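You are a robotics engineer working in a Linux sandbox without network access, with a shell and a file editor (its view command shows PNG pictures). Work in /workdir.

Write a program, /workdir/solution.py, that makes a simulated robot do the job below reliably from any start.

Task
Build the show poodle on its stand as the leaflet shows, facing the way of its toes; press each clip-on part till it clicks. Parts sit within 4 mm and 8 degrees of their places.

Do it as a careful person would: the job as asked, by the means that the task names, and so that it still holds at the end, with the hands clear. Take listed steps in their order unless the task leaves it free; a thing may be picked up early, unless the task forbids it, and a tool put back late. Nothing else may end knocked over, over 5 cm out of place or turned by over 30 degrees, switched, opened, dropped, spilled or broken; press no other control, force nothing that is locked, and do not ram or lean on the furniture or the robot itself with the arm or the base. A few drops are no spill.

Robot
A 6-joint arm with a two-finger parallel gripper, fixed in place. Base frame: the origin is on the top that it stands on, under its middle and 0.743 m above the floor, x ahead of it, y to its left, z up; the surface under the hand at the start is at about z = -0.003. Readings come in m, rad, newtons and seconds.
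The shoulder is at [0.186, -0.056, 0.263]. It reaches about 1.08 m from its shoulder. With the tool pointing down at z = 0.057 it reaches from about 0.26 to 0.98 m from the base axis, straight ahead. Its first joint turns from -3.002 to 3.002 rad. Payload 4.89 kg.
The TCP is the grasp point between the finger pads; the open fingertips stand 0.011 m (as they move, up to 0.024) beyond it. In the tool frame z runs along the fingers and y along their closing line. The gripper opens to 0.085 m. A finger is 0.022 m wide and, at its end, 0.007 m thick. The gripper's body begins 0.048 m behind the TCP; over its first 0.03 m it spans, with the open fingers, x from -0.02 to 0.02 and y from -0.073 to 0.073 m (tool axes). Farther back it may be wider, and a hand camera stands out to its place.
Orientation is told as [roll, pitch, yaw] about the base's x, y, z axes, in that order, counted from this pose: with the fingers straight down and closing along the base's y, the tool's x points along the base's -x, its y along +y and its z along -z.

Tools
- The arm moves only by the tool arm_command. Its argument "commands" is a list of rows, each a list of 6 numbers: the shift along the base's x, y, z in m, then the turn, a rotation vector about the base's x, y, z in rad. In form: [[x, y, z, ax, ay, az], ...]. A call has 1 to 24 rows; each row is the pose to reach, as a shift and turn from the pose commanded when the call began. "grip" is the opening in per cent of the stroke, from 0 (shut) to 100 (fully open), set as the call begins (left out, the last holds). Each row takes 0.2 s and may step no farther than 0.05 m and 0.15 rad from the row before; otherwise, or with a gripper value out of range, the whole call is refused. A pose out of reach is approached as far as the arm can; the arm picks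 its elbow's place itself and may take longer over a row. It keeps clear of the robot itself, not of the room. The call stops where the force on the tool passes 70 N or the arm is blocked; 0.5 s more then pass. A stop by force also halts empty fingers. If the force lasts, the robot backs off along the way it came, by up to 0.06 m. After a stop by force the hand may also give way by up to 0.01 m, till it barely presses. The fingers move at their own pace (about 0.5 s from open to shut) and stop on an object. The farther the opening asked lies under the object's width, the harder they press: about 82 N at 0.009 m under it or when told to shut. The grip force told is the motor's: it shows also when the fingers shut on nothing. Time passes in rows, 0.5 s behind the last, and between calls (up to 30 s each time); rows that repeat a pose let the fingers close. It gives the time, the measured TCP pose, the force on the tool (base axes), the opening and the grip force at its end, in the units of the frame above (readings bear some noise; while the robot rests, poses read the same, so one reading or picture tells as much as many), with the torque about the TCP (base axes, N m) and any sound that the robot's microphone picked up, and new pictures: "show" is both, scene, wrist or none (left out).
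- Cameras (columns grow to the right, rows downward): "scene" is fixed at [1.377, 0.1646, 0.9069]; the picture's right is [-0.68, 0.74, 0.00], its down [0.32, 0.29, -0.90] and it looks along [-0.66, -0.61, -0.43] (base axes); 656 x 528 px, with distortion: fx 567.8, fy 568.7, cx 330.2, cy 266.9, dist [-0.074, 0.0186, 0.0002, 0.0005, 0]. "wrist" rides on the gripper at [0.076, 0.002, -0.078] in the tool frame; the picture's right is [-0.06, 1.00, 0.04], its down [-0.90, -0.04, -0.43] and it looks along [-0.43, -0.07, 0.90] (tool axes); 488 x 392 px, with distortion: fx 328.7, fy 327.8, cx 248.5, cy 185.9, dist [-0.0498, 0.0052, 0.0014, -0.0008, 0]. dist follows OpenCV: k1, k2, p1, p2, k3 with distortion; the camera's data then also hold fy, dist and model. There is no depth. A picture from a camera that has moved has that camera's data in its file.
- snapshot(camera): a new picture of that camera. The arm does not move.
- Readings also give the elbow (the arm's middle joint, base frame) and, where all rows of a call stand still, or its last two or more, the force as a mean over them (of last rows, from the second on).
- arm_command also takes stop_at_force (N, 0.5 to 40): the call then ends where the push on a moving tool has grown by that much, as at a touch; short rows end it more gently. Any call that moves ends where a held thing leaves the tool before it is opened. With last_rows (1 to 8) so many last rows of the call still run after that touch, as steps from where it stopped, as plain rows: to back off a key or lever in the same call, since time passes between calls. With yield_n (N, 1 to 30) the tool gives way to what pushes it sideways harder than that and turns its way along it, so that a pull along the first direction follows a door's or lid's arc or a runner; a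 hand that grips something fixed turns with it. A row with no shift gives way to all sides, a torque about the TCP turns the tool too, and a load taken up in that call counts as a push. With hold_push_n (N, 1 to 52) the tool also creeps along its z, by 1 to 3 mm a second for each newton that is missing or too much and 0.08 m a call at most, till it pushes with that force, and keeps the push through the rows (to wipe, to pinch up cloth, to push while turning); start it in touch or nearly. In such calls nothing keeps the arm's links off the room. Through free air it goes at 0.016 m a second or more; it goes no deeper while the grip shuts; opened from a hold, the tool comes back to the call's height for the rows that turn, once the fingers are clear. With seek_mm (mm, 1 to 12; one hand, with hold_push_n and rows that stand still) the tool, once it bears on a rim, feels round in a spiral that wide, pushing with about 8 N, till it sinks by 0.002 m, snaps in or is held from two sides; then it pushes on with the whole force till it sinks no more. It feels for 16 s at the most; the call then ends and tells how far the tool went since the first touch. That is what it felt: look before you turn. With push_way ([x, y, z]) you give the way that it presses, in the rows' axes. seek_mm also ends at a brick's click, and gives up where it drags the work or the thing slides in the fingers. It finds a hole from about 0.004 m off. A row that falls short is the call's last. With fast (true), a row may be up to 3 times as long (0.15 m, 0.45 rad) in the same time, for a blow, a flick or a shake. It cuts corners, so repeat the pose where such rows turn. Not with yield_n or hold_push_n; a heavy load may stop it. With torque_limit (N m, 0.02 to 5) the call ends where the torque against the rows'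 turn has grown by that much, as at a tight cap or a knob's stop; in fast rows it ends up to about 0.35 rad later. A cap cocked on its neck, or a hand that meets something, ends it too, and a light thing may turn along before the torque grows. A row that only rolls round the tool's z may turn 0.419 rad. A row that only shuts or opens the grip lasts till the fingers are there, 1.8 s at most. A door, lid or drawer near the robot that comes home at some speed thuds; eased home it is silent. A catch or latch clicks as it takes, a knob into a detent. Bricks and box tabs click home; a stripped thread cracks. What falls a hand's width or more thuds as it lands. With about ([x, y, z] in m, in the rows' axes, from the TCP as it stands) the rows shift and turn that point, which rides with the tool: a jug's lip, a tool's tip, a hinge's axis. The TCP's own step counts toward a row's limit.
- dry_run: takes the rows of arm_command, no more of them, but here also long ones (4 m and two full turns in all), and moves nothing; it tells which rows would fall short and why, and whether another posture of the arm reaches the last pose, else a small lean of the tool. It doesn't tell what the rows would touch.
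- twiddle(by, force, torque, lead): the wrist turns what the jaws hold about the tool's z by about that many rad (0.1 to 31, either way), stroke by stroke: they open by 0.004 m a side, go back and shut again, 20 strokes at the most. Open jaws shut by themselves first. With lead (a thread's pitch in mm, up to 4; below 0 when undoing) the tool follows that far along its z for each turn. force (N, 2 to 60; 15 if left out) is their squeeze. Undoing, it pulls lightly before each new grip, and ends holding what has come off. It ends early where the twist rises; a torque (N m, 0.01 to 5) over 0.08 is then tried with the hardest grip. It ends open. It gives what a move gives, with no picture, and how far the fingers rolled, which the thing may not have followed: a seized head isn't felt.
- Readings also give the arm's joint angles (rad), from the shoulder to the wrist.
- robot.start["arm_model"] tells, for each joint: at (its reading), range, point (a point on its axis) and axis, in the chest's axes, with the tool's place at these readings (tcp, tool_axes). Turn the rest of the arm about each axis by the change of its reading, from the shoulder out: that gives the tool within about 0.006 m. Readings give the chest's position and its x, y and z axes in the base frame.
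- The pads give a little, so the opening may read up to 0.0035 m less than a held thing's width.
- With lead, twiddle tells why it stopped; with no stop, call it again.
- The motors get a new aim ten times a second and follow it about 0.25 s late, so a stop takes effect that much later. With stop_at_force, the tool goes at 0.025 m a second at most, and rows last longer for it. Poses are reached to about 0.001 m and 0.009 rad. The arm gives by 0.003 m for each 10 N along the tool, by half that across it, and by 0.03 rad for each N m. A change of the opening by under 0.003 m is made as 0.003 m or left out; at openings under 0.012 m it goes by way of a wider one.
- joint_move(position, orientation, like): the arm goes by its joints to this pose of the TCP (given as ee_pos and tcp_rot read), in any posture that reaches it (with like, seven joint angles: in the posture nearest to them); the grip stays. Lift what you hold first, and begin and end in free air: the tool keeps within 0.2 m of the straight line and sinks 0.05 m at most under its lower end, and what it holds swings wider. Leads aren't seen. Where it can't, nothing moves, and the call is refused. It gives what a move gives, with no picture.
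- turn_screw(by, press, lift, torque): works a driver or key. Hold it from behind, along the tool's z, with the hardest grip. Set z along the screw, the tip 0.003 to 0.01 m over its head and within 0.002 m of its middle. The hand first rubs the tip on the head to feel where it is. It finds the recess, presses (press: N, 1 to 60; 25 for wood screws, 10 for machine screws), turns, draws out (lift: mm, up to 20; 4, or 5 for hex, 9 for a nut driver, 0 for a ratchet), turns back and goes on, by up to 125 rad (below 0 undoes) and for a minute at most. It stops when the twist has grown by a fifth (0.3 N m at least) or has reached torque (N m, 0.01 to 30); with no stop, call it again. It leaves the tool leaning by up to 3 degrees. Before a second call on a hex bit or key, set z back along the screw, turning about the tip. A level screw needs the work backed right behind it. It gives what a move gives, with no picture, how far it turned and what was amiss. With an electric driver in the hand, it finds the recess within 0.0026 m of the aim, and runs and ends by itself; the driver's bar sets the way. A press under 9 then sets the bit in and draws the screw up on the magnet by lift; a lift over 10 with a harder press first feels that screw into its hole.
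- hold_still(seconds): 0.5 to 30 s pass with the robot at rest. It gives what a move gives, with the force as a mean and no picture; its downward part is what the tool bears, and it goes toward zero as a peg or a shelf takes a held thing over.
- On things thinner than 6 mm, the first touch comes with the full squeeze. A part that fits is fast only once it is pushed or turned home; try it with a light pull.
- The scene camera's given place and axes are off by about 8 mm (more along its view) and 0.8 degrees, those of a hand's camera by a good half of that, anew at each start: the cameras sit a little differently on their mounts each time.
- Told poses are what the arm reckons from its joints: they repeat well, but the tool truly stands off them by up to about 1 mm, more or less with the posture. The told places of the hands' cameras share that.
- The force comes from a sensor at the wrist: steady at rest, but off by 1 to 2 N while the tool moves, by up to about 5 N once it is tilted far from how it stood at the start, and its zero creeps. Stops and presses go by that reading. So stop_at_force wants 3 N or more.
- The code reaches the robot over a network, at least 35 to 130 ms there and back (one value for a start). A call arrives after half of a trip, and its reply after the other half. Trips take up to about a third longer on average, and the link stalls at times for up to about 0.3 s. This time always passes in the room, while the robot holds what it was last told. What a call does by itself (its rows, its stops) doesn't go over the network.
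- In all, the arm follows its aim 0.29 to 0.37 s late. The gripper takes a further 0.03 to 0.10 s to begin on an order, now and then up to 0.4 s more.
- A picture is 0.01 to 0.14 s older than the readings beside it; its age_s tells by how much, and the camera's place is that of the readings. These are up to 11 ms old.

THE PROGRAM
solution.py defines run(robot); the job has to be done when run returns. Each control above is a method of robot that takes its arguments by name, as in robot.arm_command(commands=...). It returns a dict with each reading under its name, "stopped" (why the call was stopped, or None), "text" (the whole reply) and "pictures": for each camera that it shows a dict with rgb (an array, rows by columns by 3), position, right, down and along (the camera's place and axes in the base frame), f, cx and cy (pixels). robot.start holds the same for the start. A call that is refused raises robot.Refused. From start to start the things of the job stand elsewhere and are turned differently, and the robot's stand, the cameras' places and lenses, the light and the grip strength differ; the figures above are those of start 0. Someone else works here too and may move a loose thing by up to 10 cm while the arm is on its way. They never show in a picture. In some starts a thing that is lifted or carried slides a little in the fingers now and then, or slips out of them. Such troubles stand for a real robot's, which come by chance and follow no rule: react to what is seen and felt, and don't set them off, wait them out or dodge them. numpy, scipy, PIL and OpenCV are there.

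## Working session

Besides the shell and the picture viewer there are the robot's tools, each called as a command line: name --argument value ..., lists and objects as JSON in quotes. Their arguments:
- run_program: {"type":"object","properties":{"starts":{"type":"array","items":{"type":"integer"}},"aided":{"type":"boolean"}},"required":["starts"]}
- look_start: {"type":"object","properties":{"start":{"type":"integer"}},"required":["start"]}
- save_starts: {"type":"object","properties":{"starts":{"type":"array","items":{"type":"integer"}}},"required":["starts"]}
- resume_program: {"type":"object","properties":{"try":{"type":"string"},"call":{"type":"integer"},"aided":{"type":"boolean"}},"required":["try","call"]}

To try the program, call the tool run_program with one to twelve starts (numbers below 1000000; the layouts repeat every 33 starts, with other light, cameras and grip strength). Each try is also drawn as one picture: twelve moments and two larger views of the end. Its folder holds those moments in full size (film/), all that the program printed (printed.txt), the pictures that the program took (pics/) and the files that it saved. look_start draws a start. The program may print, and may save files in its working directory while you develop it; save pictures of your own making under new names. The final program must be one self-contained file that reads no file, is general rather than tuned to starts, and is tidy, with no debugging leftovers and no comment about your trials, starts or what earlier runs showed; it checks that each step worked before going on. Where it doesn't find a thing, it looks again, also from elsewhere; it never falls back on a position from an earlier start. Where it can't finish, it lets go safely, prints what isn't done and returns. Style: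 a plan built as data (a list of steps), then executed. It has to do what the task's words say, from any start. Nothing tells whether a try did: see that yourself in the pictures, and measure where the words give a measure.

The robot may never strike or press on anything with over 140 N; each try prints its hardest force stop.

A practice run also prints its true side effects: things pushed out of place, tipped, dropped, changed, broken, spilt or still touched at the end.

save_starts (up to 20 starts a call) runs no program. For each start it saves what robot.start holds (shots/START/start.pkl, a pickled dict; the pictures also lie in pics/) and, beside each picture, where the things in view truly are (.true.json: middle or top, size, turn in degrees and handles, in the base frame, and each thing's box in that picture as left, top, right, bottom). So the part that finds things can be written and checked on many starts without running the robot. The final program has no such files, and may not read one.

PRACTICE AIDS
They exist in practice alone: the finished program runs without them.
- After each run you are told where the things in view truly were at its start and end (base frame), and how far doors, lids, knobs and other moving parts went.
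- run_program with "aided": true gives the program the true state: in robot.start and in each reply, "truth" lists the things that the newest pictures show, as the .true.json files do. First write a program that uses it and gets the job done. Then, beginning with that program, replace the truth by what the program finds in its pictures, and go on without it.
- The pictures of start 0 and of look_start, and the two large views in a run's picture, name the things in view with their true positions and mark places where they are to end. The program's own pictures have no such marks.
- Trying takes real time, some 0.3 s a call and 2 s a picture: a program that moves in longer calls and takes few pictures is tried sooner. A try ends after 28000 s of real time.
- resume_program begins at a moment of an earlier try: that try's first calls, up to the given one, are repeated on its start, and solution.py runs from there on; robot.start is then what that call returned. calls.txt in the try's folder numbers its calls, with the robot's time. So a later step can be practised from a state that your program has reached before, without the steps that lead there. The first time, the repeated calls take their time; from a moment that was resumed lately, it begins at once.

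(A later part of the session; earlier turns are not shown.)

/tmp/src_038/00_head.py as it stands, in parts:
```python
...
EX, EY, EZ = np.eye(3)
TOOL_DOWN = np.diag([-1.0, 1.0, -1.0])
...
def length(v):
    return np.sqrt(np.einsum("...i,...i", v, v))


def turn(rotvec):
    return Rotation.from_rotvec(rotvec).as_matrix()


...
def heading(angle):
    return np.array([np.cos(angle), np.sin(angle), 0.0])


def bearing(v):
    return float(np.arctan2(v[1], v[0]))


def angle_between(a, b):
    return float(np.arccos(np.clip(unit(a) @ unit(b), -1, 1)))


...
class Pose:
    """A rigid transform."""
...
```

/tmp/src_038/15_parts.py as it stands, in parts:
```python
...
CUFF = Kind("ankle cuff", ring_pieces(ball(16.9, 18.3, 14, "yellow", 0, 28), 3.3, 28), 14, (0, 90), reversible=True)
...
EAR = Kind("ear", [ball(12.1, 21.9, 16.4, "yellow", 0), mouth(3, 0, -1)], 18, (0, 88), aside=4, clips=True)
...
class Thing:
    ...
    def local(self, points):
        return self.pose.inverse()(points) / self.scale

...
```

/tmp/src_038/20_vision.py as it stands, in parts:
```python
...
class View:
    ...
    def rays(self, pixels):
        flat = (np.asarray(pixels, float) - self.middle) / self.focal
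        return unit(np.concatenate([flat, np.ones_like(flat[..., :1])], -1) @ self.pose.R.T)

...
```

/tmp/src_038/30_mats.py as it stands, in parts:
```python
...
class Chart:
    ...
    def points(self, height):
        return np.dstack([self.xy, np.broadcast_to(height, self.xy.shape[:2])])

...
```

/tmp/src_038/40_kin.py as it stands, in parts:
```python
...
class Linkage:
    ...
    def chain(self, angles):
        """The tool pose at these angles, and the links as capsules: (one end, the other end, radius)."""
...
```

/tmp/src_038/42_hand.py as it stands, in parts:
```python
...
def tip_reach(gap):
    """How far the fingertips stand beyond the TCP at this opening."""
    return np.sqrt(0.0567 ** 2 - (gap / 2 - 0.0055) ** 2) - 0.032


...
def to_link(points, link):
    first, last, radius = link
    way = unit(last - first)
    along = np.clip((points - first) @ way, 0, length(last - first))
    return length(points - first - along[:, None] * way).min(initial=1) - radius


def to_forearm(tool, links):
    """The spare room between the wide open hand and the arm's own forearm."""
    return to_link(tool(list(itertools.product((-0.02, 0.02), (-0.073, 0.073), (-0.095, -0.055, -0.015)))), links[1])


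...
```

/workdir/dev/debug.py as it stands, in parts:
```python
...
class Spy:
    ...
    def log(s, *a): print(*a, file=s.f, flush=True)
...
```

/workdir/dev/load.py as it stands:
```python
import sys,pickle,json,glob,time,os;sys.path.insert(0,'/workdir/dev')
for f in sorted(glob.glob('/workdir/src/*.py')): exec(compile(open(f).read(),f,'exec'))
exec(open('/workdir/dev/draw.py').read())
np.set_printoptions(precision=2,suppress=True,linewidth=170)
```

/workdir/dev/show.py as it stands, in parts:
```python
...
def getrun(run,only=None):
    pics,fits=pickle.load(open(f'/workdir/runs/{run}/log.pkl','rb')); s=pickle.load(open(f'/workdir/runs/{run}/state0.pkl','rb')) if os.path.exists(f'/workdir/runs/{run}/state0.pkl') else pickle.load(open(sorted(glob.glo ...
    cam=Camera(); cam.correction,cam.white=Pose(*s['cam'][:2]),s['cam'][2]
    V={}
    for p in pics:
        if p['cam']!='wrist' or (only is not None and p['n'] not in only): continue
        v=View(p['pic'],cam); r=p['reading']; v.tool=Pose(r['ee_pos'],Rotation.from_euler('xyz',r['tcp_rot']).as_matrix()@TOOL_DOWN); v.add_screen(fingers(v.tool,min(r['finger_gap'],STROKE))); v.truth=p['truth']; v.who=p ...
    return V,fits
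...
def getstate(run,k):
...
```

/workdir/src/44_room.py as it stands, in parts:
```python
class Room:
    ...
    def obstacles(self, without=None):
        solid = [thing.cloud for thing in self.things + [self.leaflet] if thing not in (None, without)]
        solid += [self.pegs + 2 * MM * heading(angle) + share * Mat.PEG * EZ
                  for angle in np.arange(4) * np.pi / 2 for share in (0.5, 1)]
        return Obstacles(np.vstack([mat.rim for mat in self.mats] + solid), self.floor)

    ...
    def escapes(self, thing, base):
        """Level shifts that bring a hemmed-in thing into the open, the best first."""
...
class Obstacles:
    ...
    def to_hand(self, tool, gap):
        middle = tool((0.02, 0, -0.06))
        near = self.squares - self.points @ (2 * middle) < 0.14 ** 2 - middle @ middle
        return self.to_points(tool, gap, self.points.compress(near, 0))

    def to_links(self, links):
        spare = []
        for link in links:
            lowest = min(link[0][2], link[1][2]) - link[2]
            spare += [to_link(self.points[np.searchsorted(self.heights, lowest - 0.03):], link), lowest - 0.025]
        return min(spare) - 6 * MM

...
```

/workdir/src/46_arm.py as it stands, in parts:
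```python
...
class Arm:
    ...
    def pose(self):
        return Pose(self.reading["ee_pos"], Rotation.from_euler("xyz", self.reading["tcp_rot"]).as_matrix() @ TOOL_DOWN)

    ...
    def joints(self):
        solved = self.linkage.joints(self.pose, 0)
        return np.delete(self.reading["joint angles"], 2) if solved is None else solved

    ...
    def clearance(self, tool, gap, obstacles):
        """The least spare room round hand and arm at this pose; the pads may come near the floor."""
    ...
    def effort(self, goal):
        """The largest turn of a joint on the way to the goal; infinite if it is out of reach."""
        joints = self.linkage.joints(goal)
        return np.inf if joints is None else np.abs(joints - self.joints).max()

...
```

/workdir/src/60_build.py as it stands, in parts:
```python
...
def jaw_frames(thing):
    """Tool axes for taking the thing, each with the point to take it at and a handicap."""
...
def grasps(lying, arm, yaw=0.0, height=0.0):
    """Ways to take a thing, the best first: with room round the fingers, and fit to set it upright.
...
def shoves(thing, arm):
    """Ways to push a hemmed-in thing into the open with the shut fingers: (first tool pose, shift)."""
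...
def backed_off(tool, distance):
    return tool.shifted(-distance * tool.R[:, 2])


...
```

```bash
cd /workdir && ls runs/039_start3010/*.pkl; cat > /tmp/a.py <<'E'
__name__='x'; exec(open('/workdir/dev/show.py').read())
b=getstate('039_start3010',3); arm=b.arm
t=[t for t in b.room.loose if t.kind is CUFF][0]
print(t.centre,t.axis,arm.linkage.base,length((t.centre-arm.linkage.base)[:2]),b.room.bench,b.room.scale, arm.linkage.limits)
G=grasps(t,arm); print(len(G))
obst=b.room.obstacles(t)
for g in G[:5]: print(g.merit,np.degrees(angle_between(g.tool.R[:,2],-EZ)),g.stages)
for R,point,h in jaw_frames(t):
    tool=Pose(point+R[:,2]*(.006-tip_reach(.034)),R)
    j=arm.linkage.joints(tool,0)
    if j is not None:
        links=arm.linkage.chain(j)[1]
        print('tilt %.0f'%np.degrees(angle_between(R[:,2],-EZ)),'az %.0f'%np.degrees(bearing(R[:,2])),j.round(2),'eff',round(arm.effort(tool),2),'cl %.1f'%(1e3*arm.clearance(tool,.045,obst)),'links %.1f'%(1e3*obst.to_links(links)),[round(1e3*to_link(obst.points,l)) for l in links])
E
python3 /tmp/a.py | head -70; grep -h -A3 "STEP 3" runs/031_start7/trace.txt | head; grep -n "measure\|pick" runs/031_start7/trace.txt | head -20
```

```text
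runs/039_start3010/log.pkl
runs/039_start3010/state0.pkl
runs/039_start3010/state1.pkl
runs/039_start3010/state18.pkl
runs/039_start3010/state2.pkl
runs/039_start3010/stateend.pkl
STEP 3 ankle cuff call 209 t 334 cpu 102
  #211 t339 17 [  42.  -334.1  -20.1]  -> [ 522.5 -837.5   92.1] F [-0.2, 0.6, 0.4] gap 85.2/0 
  #212 pic look
  #214 t344 19 [-59.6   3.7  33.1]  -> [ 463.  -833.1  125.6] F [-0.1, -0.5, -1.3] gap 85.2/0 
68: measure ankle cuff [ 357.3 -206.4   17.1] moved [0. 0. 0.] tilt 1 err [-39.7 -57.4   0.1] truetilt 0 GONE
81: measure ankle cuff [ 396.3 -149.5   17.2] moved [ 0.2  0.1 -0.1] tilt 0 err [-0.7 -0.5  0.2] truetilt 0 like 0.95 views 2
84:  #87 pic pick
138: measure ankle cuff [ 525.2 -654.2   17.1] moved [0.5 0.3 0.2] tilt 0 err [-0.8 -0.2  0.1] truetilt 0 like 0.89 views 2
141:  #135 pic pick
191: measure ankle cuff [ 526.4 -719.3   17.1] moved [0.6 0.1 0.1] tilt 0 err [-0.6 -0.3  0.1] truetilt 0 like 0.90 views 2
194:  #178 pic pick
242: measure ankle cuff [ 511.4 -842.8   16.9] moved [ 0.7 -0.2 -0.1] tilt 1 err [-0.6  0.2 -0.1] truetilt 0 like 0.89 views 2
245:  #219 pic pick
296: measure hind leg [ 353.7 -786.3    9. ] moved [0.1 0.2 0.5] tilt 81 err [-0.3  0.7  0. ] truetilt 81 like 0.96 views 2
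299:  #263 pic pick
324: measure hind leg [ 619.  -527.2    8.8] moved [-3.5  0.7  0.7] tilt 82 err [-0.   0.8 -0.2] truetilt 81 like 0.92 views 2
327:  #287 pic pick
356: measure hind leg [ 583.  -538.5   32.8] moved [0.3 0.1 0. ] tilt 0 err [-0.  -0.5  0.8] truetilt 0 like 0.99 views 2
359:  #314 pic pick
411: measure hind leg [ 299.9 -873.     8.6] moved [-2.3  0.9 -0.2] tilt 80 err [-1.1  0.   0.6] truetilt 80 like 0.96 views 2
414:  #359 pic pick
439: measure hind leg [ 623.  -528.8    8.4] moved [ 0.1 -0.2  0.4] tilt 81 err [-1.   0.2  0.4] truetilt 82 like 0.95 views 2
443:  #384 pic pick
469: measure hind leg [ 582.8 -538.4   32.9] moved [0.3 0.6 0.1] tilt 0 err [-0.2 -0.4  0.9] truetilt 0 like 0.99 views 2Traceback (most recent call last):
  File "/tmp/a.py", line 2, in <module>
    b=getstate('039_start3010',3); arm=b.arm
  File "<string>", line 19, in getstate
FileNotFoundError: [Errno 2] No such file or directory: '/workdir/runs/039_start3010/state3.pkl'
```

```bash
cd /workdir && sed -i "s/'039_start3010',3/'039_start3010','end'/" /tmp/a.py; python3 /tmp/a.py | head -70
```

```text
[ 0.63 -0.92  0.01] [-0.03  0.03  1.  ] [0.06 0.   0.26] 1.0809361123109367 -0.00626105055443639 1.0324079821287568 [[-2.97  2.97]
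 [-1.66  1.95]
 [ 0.19  2.86]
 [-1.15  4.76]
 [ 0.24  2.9 ]
 [-3.05  3.05]]
0
```

save_starts --starts '[40,73,106,139,172,205,53,86,119,152]'

```text
shots/40: start.pkl, pics/000_scene.true.json, pics/000_wrist.true.json
shots/73: start.pkl, pics/000_scene.true.json, pics/000_wrist.true.json
shots/106: start.pkl, pics/000_scene.true.json, pics/000_wrist.true.json
shots/139: start.pkl, pics/000_scene.true.json, pics/000_wrist.true.json
shots/172: start.pkl, pics/000_scene.true.json, pics/000_wrist.true.json
shots/205: start.pkl, pics/000_scene.true.json, pics/000_wrist.true.json
shots/53: start.pkl, pics/000_scene.true.json, pics/000_wrist.true.json
shots/86: start.pkl, pics/000_scene.true.json, pics/000_wrist.true.json
shots/119: start.pkl, pics/000_scene.true.json, pics/000_wrist.true.json
shots/152: start.pkl, pics/000_scene.true.json, pics/000_wrist.true.json
```

```bash
cd /workdir && ls shots | sort -n | tr '\n' ' '; ls shots/7 shots/7/pics; python3 - <<'E'
import json,glob
for s in (7,40,73,106,139,172,205,20,53,86,119,152):
    T={}
    for f in glob.glob(f'shots/{s}/pics/*.true.json'):
        j=json.load(open(f)); j=j if isinstance(j,list) else j.get('things',j)
        for u in j: T[u['name']]=u
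    print(s,[(n[-8:],[round(x*1e3) for x in u['centre'][:2]]) for n,u in sorted(T.items()) if 'cuff' in n or 'hind' in n or 'ear' in n])
E
```

```text
0 1 2 3 4 5 6 7 8 9 10 11 12 14 15 16 17 18 19 20 21 22 23 24 25 26 27 28 29 30 31 32 35 40 53 73 86 106 119 139 152 172 205 1001 1010 2000 2033 shots/7:
pics
start.pkl

shots/7/pics:
000_scene.json
000_scene.png
000_scene.true.json
000_wrist.json
000_wrist.png
000_wrist.true.json
7 [('kle cuff', [526, -654]), ('hind leg', [303, -874]), ('odle ear', [378, -285])]
40 [('kle cuff', [526, -654]), ('hind leg', [312, -876]), ('odle ear', [378, -285])]
73 [('kle cuff', [526, -654]), ('hind leg', [248, -862]), ('odle ear', [378, -285])]
106 [('kle cuff', [526, -654]), ('hind leg', [337, -875]), ('odle ear', [378, -285])]
139 [('kle cuff', [526, -654]), ('hind leg', [310, -881]), ('odle ear', [378, -285])]
172 [('kle cuff', [526, -654]), ('hind leg', [279, -867]), ('odle ear', [378, -285])]
205 [('kle cuff', [526, -654]), ('hind leg', [289, -881]), ('odle ear', [378, -285])]
20 [('kle cuff', [292, -691]), ('hind leg', [181, -753]), ('odle ear', [408, -198])]
53 [('kle cuff', [292, -691]), ('hind leg', [181, -752]), ('odle ear', [409, -198])]
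86 [('kle cuff', [292, -691]), ('hind leg', [184, -752]), ('odle ear', [409, -198])]
119 [('kle cuff', [292, -691]), ('hind leg', [181, -751]), ('odle ear', [409, -198])]
152 [('kle cuff', [292, -691]), ('hind leg', [181, -752]), ('odle ear', [409, -198])]
```

```bash
cd /workdir && cat > dev/places.py <<'E'
import json,glob,sys
def truth(s):
    T={}
    for f in glob.glob(f'/workdir/shots/{s}/pics/*.true.json'):
        j=json.load(open(f)); j=j if isinstance(j,list) else j.get('things',j)
        for u in j: T[(u['name'],tuple(u['centre']))]=u
    return list(T.values())
if __name__=='__main__':
  for s in sys.argv[1:]:
    print(s,' '.join(f"{u['name'][-4:]}{[round(x*1e3) for x in u['centre'][:2]]}" for u in truth(s)).replace(', ',','))
E
python3 dev/places.py 7 40 73 106 139 172 205 20 53 86 119 152 1010
```

```text
7 tand[500,-442] cuff[512,-843] cuff[358,-206] cuff[526,-654] body[634,-700] neck[637,-130] ring[557,-128] llar[602,-238] eleg[456,-700] eleg[430,-736]  leg[354,-787]  leg[303,-874] head[502,-290]  ear[230,-193]  ear[378,-285] knot[442,-108]
40 tand[500,-442] cuff[512,-843] cuff[621,-924] cuff[527,-719] cuff[526,-654] body[634,-700] neck[637,-130] ring[557,-128] llar[602,-238] eleg[462,-700] eleg[441,-740]  leg[293,-803]  leg[312,-876] head[502,-290]  ear[230,-193]  ear[378,-285]
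73 tand[500,-442] cuff[512,-843] cuff[358,-206] cuff[527,-719] cuff[526,-654] body[634,-700] neck[637,-130] ring[557,-128] llar[602,-238] eleg[456,-700] eleg[430,-736]  leg[314,-785]  leg[248,-862] head[502,-290]  ear[230,-193]  ear[378,-285]
106 tand[500,-442] cuff[512,-843] cuff[358,-206] cuff[527,-719] cuff[526,-654] body[634,-700] neck[637,-130] ring[557,-128] llar[602,-238] eleg[456,-700] eleg[430,-736]  leg[341,-787]  leg[337,-875] head[502,-290]  ear[230,-193]  ear[378,-285]
139 tand[500,-442] cuff[512,-843] cuff[527,-719] cuff[526,-654] body[634,-700] neck[637,-130] ring[557,-128] llar[602,-238] eleg[463,-699] eleg[441,-740]  leg[313,-797]  leg[310,-881] head[502,-290]  ear[230,-193]  ear[378,-285] knot[442,-108]
172 tand[500,-442] cuff[512,-843] cuff[624,-922] cuff[527,-719] cuff[526,-654] body[634,-700] neck[637,-130] ring[557,-128] llar[602,-238] eleg[463,-699] eleg[441,-740]  leg[359,-785]  leg[279,-867] head[502,-290]  ear[230,-193]  ear[378,-285]
205 tand[500,-442] cuff[512,-843] cuff[358,-206] cuff[527,-719] cuff[526,-654] body[634,-700] neck[637,-130] ring[557,-128] llar[602,-238] eleg[456,-700] eleg[430,-736]  leg[352,-785]  leg[289,-881] head[502,-290]  ear[230,-193]  ear[378,-285]
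20 tand[253,-530] cuff[199,-824] cuff[247,-954] cuff[291,-375] cuff[292,-691] body[367,-814] neck[305,-268] ring[292,-210] llar[271,-309] eleg[156,-676] eleg[-21,-822]  leg[123,-869]  leg[181,-753] head[388,-276]  ear[60,-269]  ear[408,-198]
53 tand[253,-530] cuff[199,-824] cuff[247,-954] cuff[291,-375] cuff[292,-691] body[367,-814] neck[305,-268] ring[292,-210] llar[271,-309] eleg[157,-676] eleg[-22,-822]  leg[124,-869]  leg[181,-752] head[388,-276]  ear[61,-269]  ear[409,-198]
86 tand[253,-530] cuff[199,-824] cuff[247,-954] cuff[291,-375] cuff[292,-691] body[367,-814] neck[305,-268] ring[292,-210] llar[271,-309] eleg[159,-677] eleg[-21,-824]  leg[126,-869]  leg[184,-752] head[388,-276]  ear[61,-269]  ear[409,-198]
119 tand[253,-530] cuff[199,-824] cuff[247,-954] cuff[291,-375] cuff[292,-691] body[367,-814] neck[305,-268] ring[292,-210] llar[271,-309] eleg[157,-676] eleg[-21,-822]  leg[118,-868]  leg[181,-751] head[388,-276]  ear[61,-269]  ear[409,-198]
152 tand[253,-530] cuff[199,-824] cuff[247,-954] cuff[291,-375] cuff[292,-691] body[367,-814] neck[305,-268] ring[292,-210] llar[271,-309] eleg[157,-676] eleg[-21,-824]  leg[124,-869]  leg[181,-752] head[388,-276]  ear[61,-269]  ear[409,-198]
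1010 tand[253,-530] cuff[199,-824] cuff[247,-954] cuff[291,-375] cuff[292,-691] body[367,-814] neck[305,-268] ring[292,-210] llar[271,-309] eleg[159,-677] eleg[-18,-824]  leg[126,-869]  leg[184,-751] head[388,-276]  ear[61,-269]  ear[409,-198]
```

save_starts --starts '[33,34,36,37,38,39,41,42,43,44,45,47,48,49,50,51,52,54,55,56]'

```text
shots/33: start.pkl, pics/000_scene.true.json, pics/000_wrist.true.json
shots/34: start.pkl, pics/000_scene.true.json, pics/000_wrist.true.json
shots/36: start.pkl, pics/000_scene.true.json, pics/000_wrist.true.json
shots/37: start.pkl, pics/000_scene.true.json, pics/000_wrist.true.json
shots/38: start.pkl, pics/000_scene.true.json, pics/000_wrist.true.json
shots/39: start.pkl, pics/000_scene.true.json, pics/000_wrist.true.json
shots/41: start.pkl, pics/000_scene.true.json, pics/000_wrist.true.json
shots/42: start.pkl, pics/000_scene.true.json, pics/000_wrist.true.json
shots/43: start.pkl, pics/000_scene.true.json, pics/000_wrist.true.json
shots/44: start.pkl, pics/000_scene.true.json, pics/000_wrist.true.json
shots/45: start.pkl, pics/000_scene.true.json, pics/000_wrist.true.json
shots/47: start.pkl, pics/000_scene.true.json, pics/000_wrist.true.json
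shots/48: start.pkl, pics/000_scene.true.json, pics/000_wrist.true.json
shots/49: start.pkl, pics/000_scene.true.json, pics/000_wrist.true.json
shots/50: start.pkl, pics/000_scene.true.json, pics/000_wrist.true.json
shots/51: start.pkl, pics/000_scene.true.json, pics/000_wrist.true.json
shots/52: start.pkl, pics/000_scene.true.json, pics/000_wrist.true.json
shots/54: start.pkl, pics/000_scene.true.json, pics/000_wrist.true.json
shots/55: start.pkl, pics/000_scene.true.json, pics/000_wrist.true.json
shots/56: start.pkl, pics/000_scene.true.json, pics/000_wrist.true.json
```

save_starts --starts '[57,58,59,60,61,62,63,64,65,66,67,68,69,70,71,72,74,75,76,77]'

```text
shots/57: start.pkl, pics/000_scene.true.json, pics/000_wrist.true.json
shots/58: start.pkl, pics/000_scene.true.json, pics/000_wrist.true.json
shots/59: start.pkl, pics/000_scene.true.json, pics/000_wrist.true.json
shots/60: start.pkl, pics/000_scene.true.json, pics/000_wrist.true.json
shots/61: start.pkl, pics/000_scene.true.json, pics/000_wrist.true.json
shots/62: start.pkl, pics/000_scene.true.json, pics/000_wrist.true.json
shots/63: start.pkl, pics/000_scene.true.json, pics/000_wrist.true.json
shots/64: start.pkl, pics/000_scene.true.json, pics/000_wrist.true.json
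shots/65: start.pkl, pics/000_scene.true.json, pics/000_wrist.true.json
shots/66: start.pkl, pics/000_scene.true.json, pics/000_wrist.true.json
shots/67: start.pkl, pics/000_scene.true.json, pics/000_wrist.true.json
shots/68: start.pkl, pics/000_scene.true.json, pics/000_wrist.true.json
shots/69: start.pkl, pics/000_scene.true.json, pics/000_wrist.true.json
start 70: the simulator could not run this start; take another
shots/71: start.pkl, pics/000_scene.true.json, pics/000_wrist.true.json
shots/72: start.pkl, pics/000_scene.true.json, pics/000_wrist.true.json
shots/74: start.pkl, pics/000_scene.true.json, pics/000_wrist.true.json
shots/75: start.pkl, pics/000_scene.true.json, pics/000_wrist.true.json
shots/76: start.pkl, pics/000_scene.true.json, pics/000_wrist.true.json
shots/77: start.pkl, pics/000_scene.true.json, pics/000_wrist.true.json
```

save_starts --starts '[78,80,81,82,83,84,85,87,88,89,90,91,92,93,94,95,96,97,98,46]'

```text
shots/78: start.pkl, pics/000_scene.true.json, pics/000_wrist.true.json
shots/80: start.pkl, pics/000_scene.true.json, pics/000_wrist.true.json
shots/81: start.pkl, pics/000_scene.true.json, pics/000_wrist.true.json
shots/82: start.pkl, pics/000_scene.true.json, pics/000_wrist.true.json
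shots/83: start.pkl, pics/000_scene.true.json, pics/000_wrist.true.json
shots/84: start.pkl, pics/000_scene.true.json, pics/000_wrist.true.json
shots/85: start.pkl, pics/000_scene.true.json, pics/000_wrist.true.json
shots/87: start.pkl, pics/000_scene.true.json, pics/000_wrist.true.json
shots/88: start.pkl, pics/000_scene.true.json, pics/000_wrist.true.json
shots/89: start.pkl, pics/000_scene.true.json, pics/000_wrist.true.json
shots/90: start.pkl, pics/000_scene.true.json, pics/000_wrist.true.json
shots/91: start.pkl, pics/000_scene.true.json, pics/000_wrist.true.json
shots/92: start.pkl, pics/000_scene.true.json, pics/000_wrist.true.json
shots/93: start.pkl, pics/000_scene.true.json, pics/000_wrist.true.json
shots/94: start.pkl, pics/000_scene.true.json, pics/000_wrist.true.json
shots/95: start.pkl, pics/000_scene.true.json, pics/000_wrist.true.json
shots/96: start.pkl, pics/000_scene.true.json, pics/000_wrist.true.json
shots/97: start.pkl, pics/000_scene.true.json, pics/000_wrist.true.json
shots/98: start.pkl, pics/000_scene.true.json, pics/000_wrist.true.json
shots/46: start.pkl, pics/000_scene.true.json, pics/000_wrist.true.json
```

```bash
cd /workdir; cat > dev/variants.py <<'E'
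import os,sys,numpy as np
sys.path.insert(0,'/workdir/dev'); from places import truth
S=sorted(int(s) for s in os.listdir('/workdir/shots'))
for L in range(33):
    ss=[s for s in S if s%33==L]; T={s:truth(s) for s in ss}; out=[]; far=0; near=9
    for s in ss:
        for u in T[s]:
            r=np.hypot(u['centre'][0]-.06,u['centre'][1])
            if r>far: far,fn=r,u['name']
            if r<near: near,nn=r,u['name']
            same=[v for v in T[ss[0]] if v['name']==u['name']]
            if same and len(same)>=sum(v['name']==u['name'] for v in T[s]) and min(np.hypot(*np.subtract(u['centre'],v['centre'])[:2]) for v in same)>.03: out.append(f"{s}:{u['name']}{[round(x*1e3) for x in u['centre'][:2]]}")
    if ss: print(L,len(ss),'far %.3f'%far,fn,'near %.3f'%near,nn,' '.join(out)[:200])
E
python3 dev/variants.py
```

```text
0 3 far 0.939 ankle cuff near 0.212 poodle ear 
1 3 far 0.900 ankle cuff near 0.305 poodle ear 
2 3 far 1.010 poodle body near 0.250 poodle ear 
3 3 far 1.002 ankle cuff near 0.266 poodle ear 
4 2 far 0.983 ankle cuff near 0.285 poodle ear 
5 3 far 0.952 hind leg near 0.297 poodle ear 38:hind leg[354, -864] 71:foreleg[422, -491] 71:hind leg[352, -869]
6 3 far 0.991 ankle cuff near 0.287 poodle ear 
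7 7 far 1.081 ankle cuff near 0.257 poodle ear 40:hind leg[293, -803] 73:hind leg[314, -785] 73:hind leg[248, -862] 106:hind leg[337, -875] 139:ankle cuff[527, -719] 139:hind leg[313, -797]
8 3 far 0.949 poodle body near 0.349 poodle ear 
9 3 far 0.940 poodle body near 0.350 mane ring 
10 3 far 1.000 ankle cuff near 0.389 poodle ear 
11 4 far 0.935 ankle cuff near 0.316 ankle cuff 
12 3 far 0.946 hind leg near 0.326 poodle ear 
13 1 far 0.884 foreleg near 0.335 ankle cuff 
14 3 far 0.965 ankle cuff near 0.340 poodle ear 80:foreleg[278, -748]
15 3 far 0.967 poodle body near 0.314 poodle ear 
16 3 far 0.953 ankle cuff near 0.385 poodle neck 
17 3 far 0.970 poodle body near 0.329 model collar 
18 3 far 0.892 ankle cuff near 0.379 poodle ear 
19 3 far 0.970 poodle body near 0.395 poodle ear 
20 8 far 0.972 ankle cuff near 0.269 poodle ear 
21 3 far 0.965 poodle body near 0.319 poodle ear 
22 3 far 0.941 ankle cuff near 0.357 poodle ear 
23 3 far 0.972 ankle cuff near 0.253 poodle ear 
24 3 far 0.875 poodle body near 0.301 poodle ear 
25 3 far 1.007 poodle body near 0.300 poodle ear 
26 3 far 0.918 ankle cuff near 0.267 poodle ear 
27 3 far 0.965 poodle body near 0.310 poodle ear 
28 3 far 0.913 ankle cuff near 0.190 poodle ear 61:hind leg[358, -804] 94:foreleg[548, -736] 94:hind leg[420, -715]
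29 3 far 1.005 ankle cuff near 0.405 poodle ear 
30 3 far 0.981 ankle cuff near 0.277 poodle ear 
31 3 far 0.937 ankle cuff near 0.279 poodle ear 
32 3 far 1.017 poodle body near 0.352 ankle cuff 
```

```bash
cd /workdir && cat > /tmp/a.py <<'E'
__name__='x'; exec(open('/workdir/dev/show.py').read())
np.set_printoptions(precision=3)
b=getstate('037_start1010','end'); arm=b.arm; r=b.room
t=[t for t in r.loose if t.kind is EAR][0]
print(t.centre,t.axis,r.bench,r.scale)
print('leaf',r.leaflet.pose.p,r.leaflet.pose.R[:,:2].T,r.leaflet.kind.points.min(0),r.leaflet.kind.points.max(0),'ear in leaf',r.leaflet.local(t.centre),r.leaflet.pose.R.T@t.axis,'base',r.leaflet.local(arm.linkage.base))
print(arm.robot.start['arm_model'])
pics,fits=pickle.load(open('/workdir/runs/037_start1010/log.pkl','rb'))
print([(p['n'],p['who'][-2]) for p in pics[:12]+pics[-6:]])
E
python3 /tmp/a.py; grep "dry" runs/037_start1010/trace.txt | sort -k3 | uniq -c -f1 | head -5
```

```text
[ 0.06  -0.269  0.009] [ 0.761 -0.639  0.111] -0.002981569191127846 1.0282880711645543
leaf [ 0.113 -0.553 -0.003] [[ 0.222  0.975 -0.   ]
 [-0.975  0.222  0.   ]] [-0.219 -0.005  0.   ] [0.219 0.195 0.268] ear in leaf [0.265 0.115 0.012] [-0.454 -0.884  0.111] base [0.527 0.175 0.266]
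{'at': [-1.19974, -0.03787, 0.0, 2.16124, 2.12337, 1.57062, -1.20009], 'range': [[-2.96706, 2.96706], [-1.65806, 1.95477], [0.0, 0.0], [0.03491, 2.86234], [-1.15192, 4.76475], [-2.96706, 2.96706], [-3.05433, 3.05433]], 'point': [[0.06, 0.0, 0.0], [0.1886, 0.05, 0.0], [0.1886, 0.05, 0.0], [0.0607, 0.0175, 0.4247], [0.1817, -0.2934, 0.219], [0.3, -0.2474, 0.219], [0.3363, -0.3406, 0.119]], 'axis': [[0.0, 0.0, 1.0], [0.932, 0.3626, 0.0], [0.0, 0.0, 0.0], [0.932, 0.3626, 0.0], [-0.932, -0.3626, 0.0], [-0.3626, 0.932, 0.0], [0.0003, 0.0001, -1.0]], 'slides': [False, False, False, False, False, False, False], 'tcp': [0.3363, -0.3406, -0.0231], 'tool_axes': [[-1.0, -0.0003, -0.0003], [-0.0003, 1.0, 0.0001], [0.0003, 0.0001, -1.0]]}
[(1, '__init__'), (5, 'from_above'), (8, 'from_above'), (12, 'from_above'), (15, 'from_above'), (19, 'from_above'), (22, 'from_above'), (25, 'from_above'), (28, 'from_above'), (31, 'from_above'), (34, 'from_above'), (37, 'from_above'), (1362, 'look'), (1377, 'look'), (1397, 'look'), (1410, 'look'), (1429, 'look'), (1444, 'look')]
     18   #1024 dry would fall short: row 10, 11, 12, 13, 14, 15, 16, 17, 18, 19, 20, 21, 22, 23, 24 (row 10: the arm would meet the robot's body; sho
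     18   #1048 dry would fall short: row 11, 12, 13, 14, 15, 16, 17, 18, 19, 20, 21, 22, 23, 24 (row 11: the arm would meet the robot's body; short b
     44   #1026 dry would fall short: row 12, 13, 14, 15, 16, 17, 18, 19, 20, 21, 22, 23, 24 (row 12: the arm would meet the robot's body; short by 0.
     11   #1119 dry would fall short: row 13, 14, 15, 16, 17, 18, 19, 20, 21, 22, 23, 24 (row 13: the arm would meet the robot's body; short by 0.009 
     19   #1052 dry would fall short: row 13, 14, 15, 16, 17, 18, 19, 20, 21, 22, 23, 24 (row 13: the arm would meet the robot's body; short by 0.01 m
```

View /workdir/runs/037_start1010/film.png

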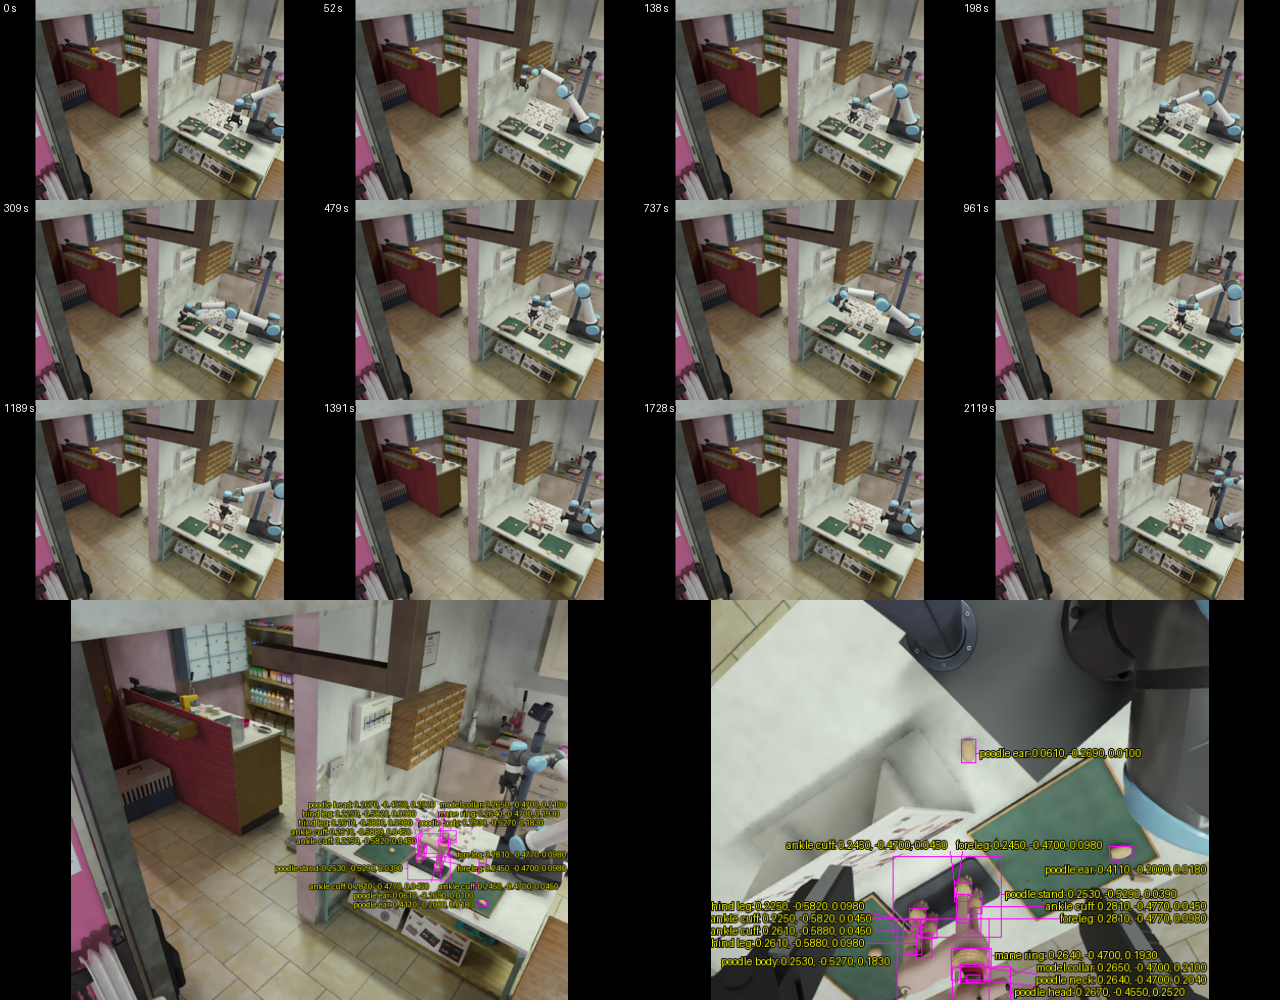

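```bash
cd /workdir && cat > /tmp/a.py <<'E'
__name__='x'; exec(open('/workdir/dev/show.py').read())
np.set_printoptions(precision=2)
b=getstate('037_start1010','end'); arm=b.arm; r=b.room
t=[t for t in r.loose if t.kind is EAR][0]; LR=r.leaflet.pose.R
print([ (LR.T@s*1e3).round() for s in r.escapes(t,arm.linkage.base)[:12]])
for tool,s in itertools.islice(shoves(t,arm),12): print((LR.T@s*1e3).round(),LR.T@tool.R[:,2],LR.T@tool.R[:,0],arm.linkage.joints(tool))
ob=r.obstacles(t)
for dy in (0.03,0.015,0,-0.03):
  res=[]
  place=t.centre+LR@np.array([0.45*dy,0.88*dy,0.003 if abs(dy)>.02 else 0.016])
  for lean in np.arange(0,1.1,.1):
    for az in np.arange(36)*np.pi/18:
      for yaw in np.arange(24)*np.pi/12:
        tool=backed_off(Pose(place,turn(lean*heading(az))@turn(yaw*EZ)@TOOL_DOWN),tip_reach(0))
        j=arm.linkage.joints(tool,0.03)
        if j is None: continue
        links=arm.linkage.chain(j)[1]
        c=min(ob.to_hand(tool,0),ob.to_links(links),4*to_forearm(tool,links))
        res.append((c,lean,LR.T@tool.R[:,2],LR.T@tool.R[:,0],j,length((links[3][0]-arm.linkage.base)[:2])))
  print('dy',dy,len(res))
  for lean in np.arange(0,1.1,.1):
    q=[x for x in res if x[1]==lean and x[2][1]>0]
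    if q: x=max(q,key=lambda x:x[0]); print('  lean %.1f c %.1f'%(lean,x[0]*1e3),x[2],x[3],x[4],'far %.3f'%x[5])
E
python3 /tmp/a.py; python3 dev/show.py 037_start1010 /tmp/o.png 1444 1429 5 12
```

```text
[array([ -13., -103.,    0.]), array([   5., -100.,    0.]), array([ 22., -98.,   0.]), array([  42., -100.,    0.])]
dy 0.03 3532
  lean 0.2 c -23.7 [ 0.15  0.13 -0.98] [-0.03 -0.99 -0.14] [-2.03  0.27  2.74  2.9   1.74  1.38] far 0.164
  lean 0.3 c -21.5 [ 0.14  0.26 -0.96] [-0.02 -0.96 -0.27] [-1.9   0.31  2.72  2.93  1.85  1.51] far 0.172
  lean 0.4 c -9.8 [ 0.05  0.39 -0.92] [ 1.   -0.05  0.03] [-1.79  0.4   2.75  3.09  1.97  0.06] far 0.163
  lean 0.5 c -11.1 [ 0.06  0.48 -0.88] [ 1.   -0.05  0.04] [-1.7   0.43  2.71  3.02  2.06  0.16] far 0.179
  lean 0.6 c 0.6 [-0.03  0.56 -0.83] [ 1.   -0.02 -0.05] [-1.6   0.52  2.72  3.15  2.16  0.26] far 0.172
  lean 0.7 c 1.5 [-0.03  0.64 -0.76] [ 1.   -0.02 -0.06] [-1.53  0.56  2.68  3.06  2.25  0.37] far 0.187
  lean 0.8 c 11.2 [-0.16  0.7  -0.7 ] [ 0.98  0.04 -0.19] [-1.44  0.69  2.71  3.27  2.36  0.45] far 0.171
  lean 0.9 c 12.0 [-0.17  0.76 -0.62] [ 0.98  0.06 -0.2 ] [-1.38  0.73  2.67  3.16  2.45  0.57] far 0.184
  lean 1.0 c 12.6 [-0.19  0.82 -0.54] [ 0.98  0.22 -0.  ] [-1.32  0.76  2.63  3.02  2.52  0.44] far 0.198
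dy 0.015 3791
  lean 0.2 c -22.1 [ 0.09  0.18 -0.98] [-0.52 -0.83 -0.2 ] [-1.94  0.22  2.74  2.9   1.76  1.99] far 0.163
  lean 0.3 c -20.8 [ 0.09  0.28 -0.96] [-0.52 -0.8  -0.29] [-1.84  0.26  2.72  2.9   1.86  2.1 ] far 0.173
  lean 0.4 c -15.4 [ 0.05  0.39 -0.92] [ 1.   -0.05  0.03] [-1.74  0.31  2.71  2.95  1.96  0.11] far 0.177
  lean 0.5 c -5.4 [-0.02  0.48 -0.88] [ 1.   -0.03 -0.04] [-1.64  0.39  2.72  3.06  2.07  0.21] far 0.173
  lean 0.6 c 4.1 [-0.13  0.55 -0.83] [ 0.99  0.01 -0.15] [-1.55  0.5   2.75  3.24  2.17  0.29] far 0.162
  lean 0.7 c 5.8 [-0.14  0.63 -0.76] [ 0.99  0.02 -0.17] [-1.47  0.55  2.71  3.18  2.27  0.39] far 0.174
  lean 0.8 c 7.6 [-0.16  0.7  -0.7 ] [ 0.98  0.04 -0.19] [-1.4   0.59  2.68  3.1   2.36  0.5 ] far 0.187
  lean 0.9 c 18.4 [-0.3   0.72 -0.62] [ 0.94  0.11 -0.33] [-1.33  0.77  2.71  3.39  2.47  0.55] far 0.164
  lean 1.0 c 21.4 [-0.33  0.78 -0.54] [ 0.94  0.3  -0.15] [-1.27  0.8   2.68  3.29  2.56  0.41] far 0.175
dy 0 4137
  lean 0.1 c -21.0 [ 0.07  0.07 -1.  ] [-0.04 -1.   -0.07] [-2.    0.2   2.75  2.88  1.65  1.4 ] far 0.160
  lean 0.2 c -20.0 [ 0.06  0.19 -0.98] [-0.73 -0.66 -0.17] [-1.88  0.24  2.73  2.92  1.77  2.31] far 0.167
  lean 0.3 c -17.9 [ 0.04  0.29 -0.96] [-0.73 -0.65 -0.23] [-1.78  0.28  2.72  2.95  1.87  2.41] far 0.174
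  lean 0.4 c -11.5 [-0.02  0.39 -0.92] [ 1.   -0.03 -0.03] [-1.68  0.34  2.72  3.04  1.97  0.15] far 0.174
  lean 0.5 c -2.2 [-0.11  0.47 -0.88] [ 0.99 -0.01 -0.12] [-1.59  0.43  2.74  3.18  2.07  0.23] far 0.166
  lean 0.6 c -0.0 [-0.13  0.55 -0.83] [ 0.99  0.01 -0.15] [-1.51  0.48  2.71  3.15  2.17  0.33] far 0.178
  lean 0.7 c 4.5 [-0.14  0.63 -0.76] [ 0.93 -0.18 -0.32] [-1.44  0.52  2.68  3.09  2.26  0.7 ] far 0.190
  lean 0.8 c 16.0 [-0.28  0.66 -0.7 ] [ 0.95  0.08 -0.3 ] [-1.36  0.68  2.71  3.35  2.37  0.49] far 0.170
  lean 0.9 c 18.9 [-0.3   0.72 -0.62] [ 0.94  0.11 -0.33] [-1.29  0.72  2.68  3.27  2.46  0.6 ] far 0.181
  lean 1.0 c 14.4 [-0.33  0.78 -0.54] [-0.94 -0.3   0.15] [-1.24  0.76  2.64  3.16  2.55 -2.68] far 0.192
dy -0.03 4712
  lean 0.1 c -21.4 [-0.   0.1 -1. ] [-0.53 -0.84 -0.08] [-1.87  0.32  2.74  3.08  1.67  2.05] far 0.165
  lean 0.2 c -19.1 [-0.04  0.19 -0.98] [-0.04 -0.98 -0.19] [-1.78  0.36  2.74  3.15  1.77  1.62] far 0.166
  lean 0.3 c -14.8 [-0.07  0.29 -0.96] [-0.89 -0.46 -0.08] [-1.69  0.4   2.72  3.15  1.87  2.76] far 0.174
  lean 0.4 c -5.6 [-0.15  0.36 -0.92] [ 0.94 -0.25 -0.25] [-1.6   0.48  2.74  3.31  1.96  0.47] far 0.166
  lean 0.5 c -0.4 [-0.19  0.44 -0.88] [ 0.92 -0.22 -0.31] [-1.52  0.53  2.72  3.32  2.07  0.56] far 0.174
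  lean 0.6 c 3.7 [-0.22  0.52 -0.83] [-0.96 -0.25  0.1 ] [-1.44  0.58  2.69  3.3   2.17 -3.01] far 0.182
  lean 0.7 c 13.5 [-0.35  0.54 -0.76] [-0.93 -0.29  0.22] [-1.37  0.75  2.72  3.59  2.26 -2.98] far 0.162
  lean 0.8 c 8.8 [-0.39  0.6  -0.7 ] [-0.92 -0.31  0.25] [-1.29  0.81  2.69  3.57  2.37 -2.9 ] far 0.170
  lean 0.9 c 3.1 [-0.42  0.66 -0.62] [-0.66  0.24  0.71] [-1.23  0.86  2.66  3.53  2.47 -2.02] far 0.177
  lean 1.0 c 0.6 [-0.46  0.71 -0.54] [-0.43  0.35  0.83] [-1.18  0.91  2.63  3.46  2.57 -1.66] far 0.185
```

View /tmp/o.png

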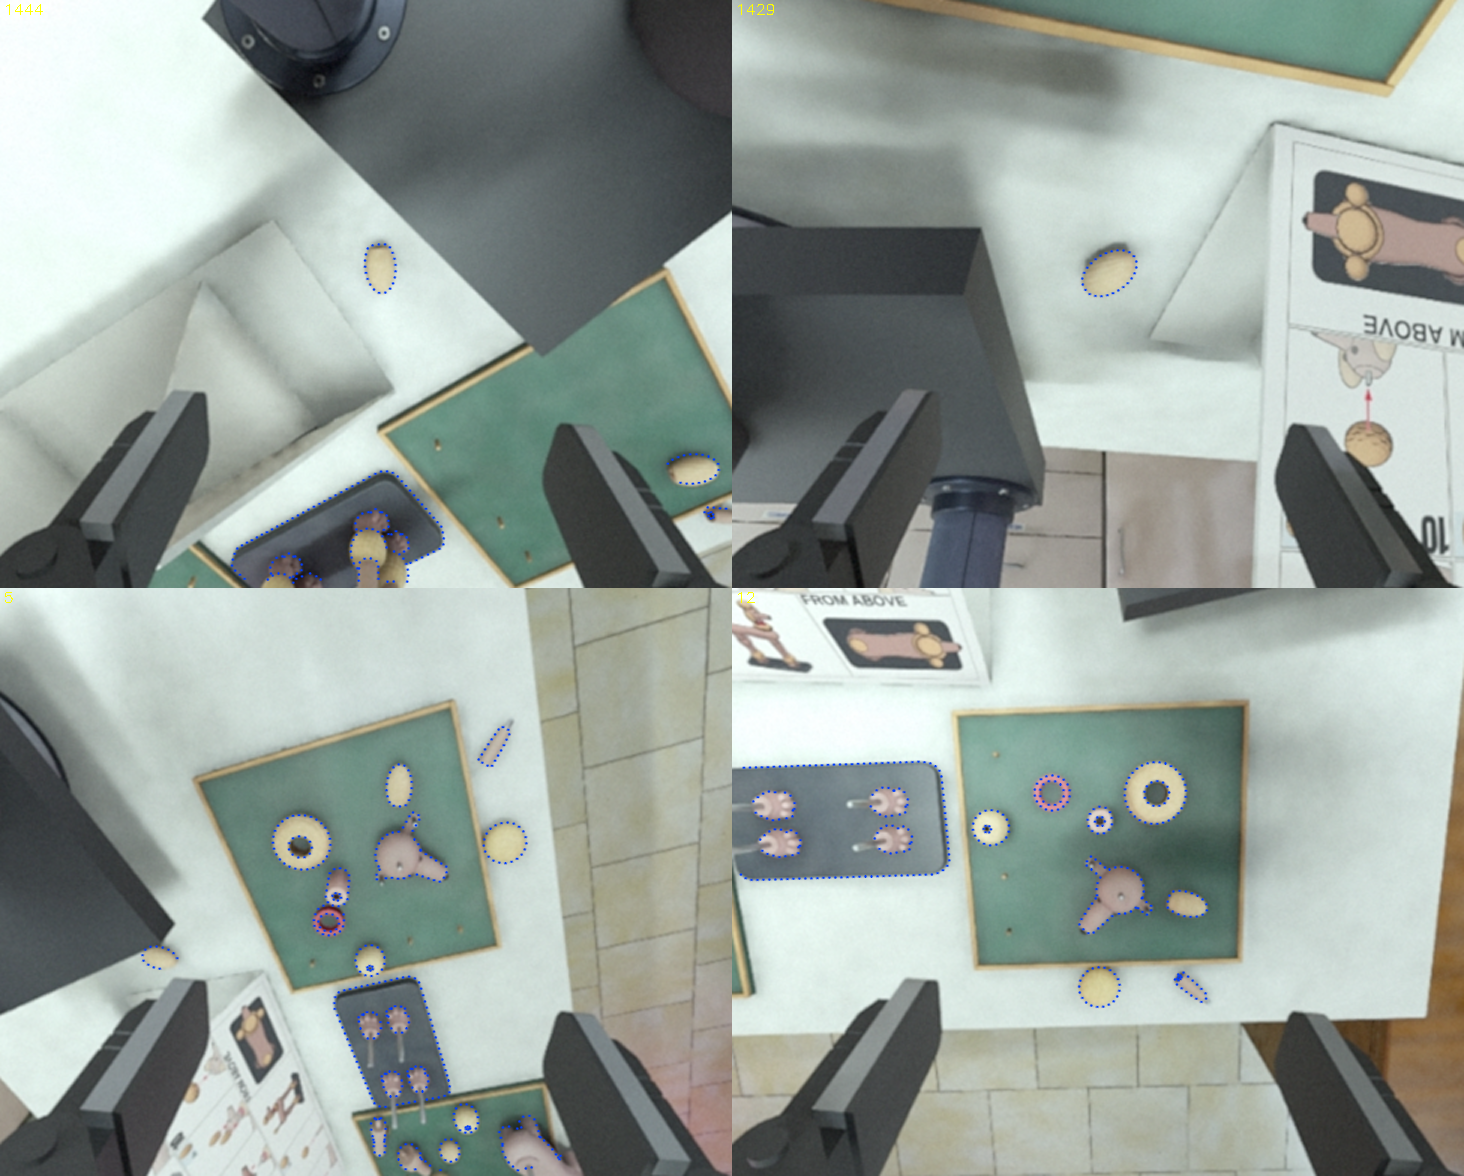

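```bash
cd /workdir && cat > /tmp/a.py <<'E'
__name__='x'; exec(open('/workdir/dev/show.py').read())
np.set_printoptions(precision=4)
b=getstate('037_start1010','end'); r=b.room
V,f=getrun('037_start1010',[1444,1429,5,12]); O={1444:(0,0),1429:(732,0),5:(0,588),12:(732,588)}
def ray(n,x,y): return V[n].pose.p,V[n].rays((np.array([x,y])-O[n]+.5)/1.5-.5)
def tri(*obs):
    A=0;B=0
    for o in obs: p,d=ray(*o); M=np.eye(3)-np.outer(d,d); A=A+M;B=B+M@p
    x=np.linalg.solve(A,B); return x,[round(1e3*length(np.cross(x-ray(*o)[0],ray(*o)[1])),1) for o in obs],r.leaflet.local(x)
print('top',tri((1444,543,356),(1429,965,295),(5,160,938),(12,1118,596)))
print('bot',tri((1429,980,228),(5,174,922),(12,1124,621)))
print('sheet foot',tri((1444,392,389),(1429,1275,124),(12,991,684),(5,262,971)))
print('foot back',tri((1444,275,221),(1429,1151,337)))
def onz(o,z): p,d=ray(*o); return p+d*(z-p[2])/d[2]
z=tri((1444,543,356),(1429,965,295),(5,160,938),(12,1118,596))[0][2]
print(onz((1444,204,27),z),onz((1444,730,212),z))
E
python3 /tmp/a.py; grep "dry" runs/037_start1010/trace.txt | head -2 | cut -c1-300
```

```text
top (array([ 0.1482, -0.2161,  0.0997]), [np.float64(2.9), np.float64(0.6), np.float64(4.4), np.float64(6.3)], array([0.3363, 0.0407, 0.1027]))
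bot (array([ 0.1499, -0.2151,  0.0669]), [np.float64(0.2), np.float64(0.3), np.float64(0.4)], array([0.3377, 0.0392, 0.0699]))
sheet foot (array([ 0.1551, -0.3464, -0.001 ]), [np.float64(1.2), np.float64(0.4), np.float64(1.6), np.float64(1.1)], array([0.2108, 0.0051, 0.002 ]))
foot back (array([-0.0275, -0.3022,  0.0005]), [np.float64(0.7), np.float64(0.7)], array([0.2135, 0.1929, 0.0035]))
[-0.1164 -0.2186  0.0997] [ 0.1514 -0.0852  0.0997]
  #821 dry would fall short: row 3, 4, 5, 6, 7, 8, 9, 10, 11, 12, 13, 14, 15, 16, 17, 18, 19, 20, 21, 22, 23, 24 (row 3: the arm would meet t
  #822 dry would fall short: row 5, 6, 7, 8, 9, 10, 11, 12, 13, 14, 15, 16, 17, 18, 19, 20, 21, 22, 23, 24 (row 5: the arm would meet the rob
```

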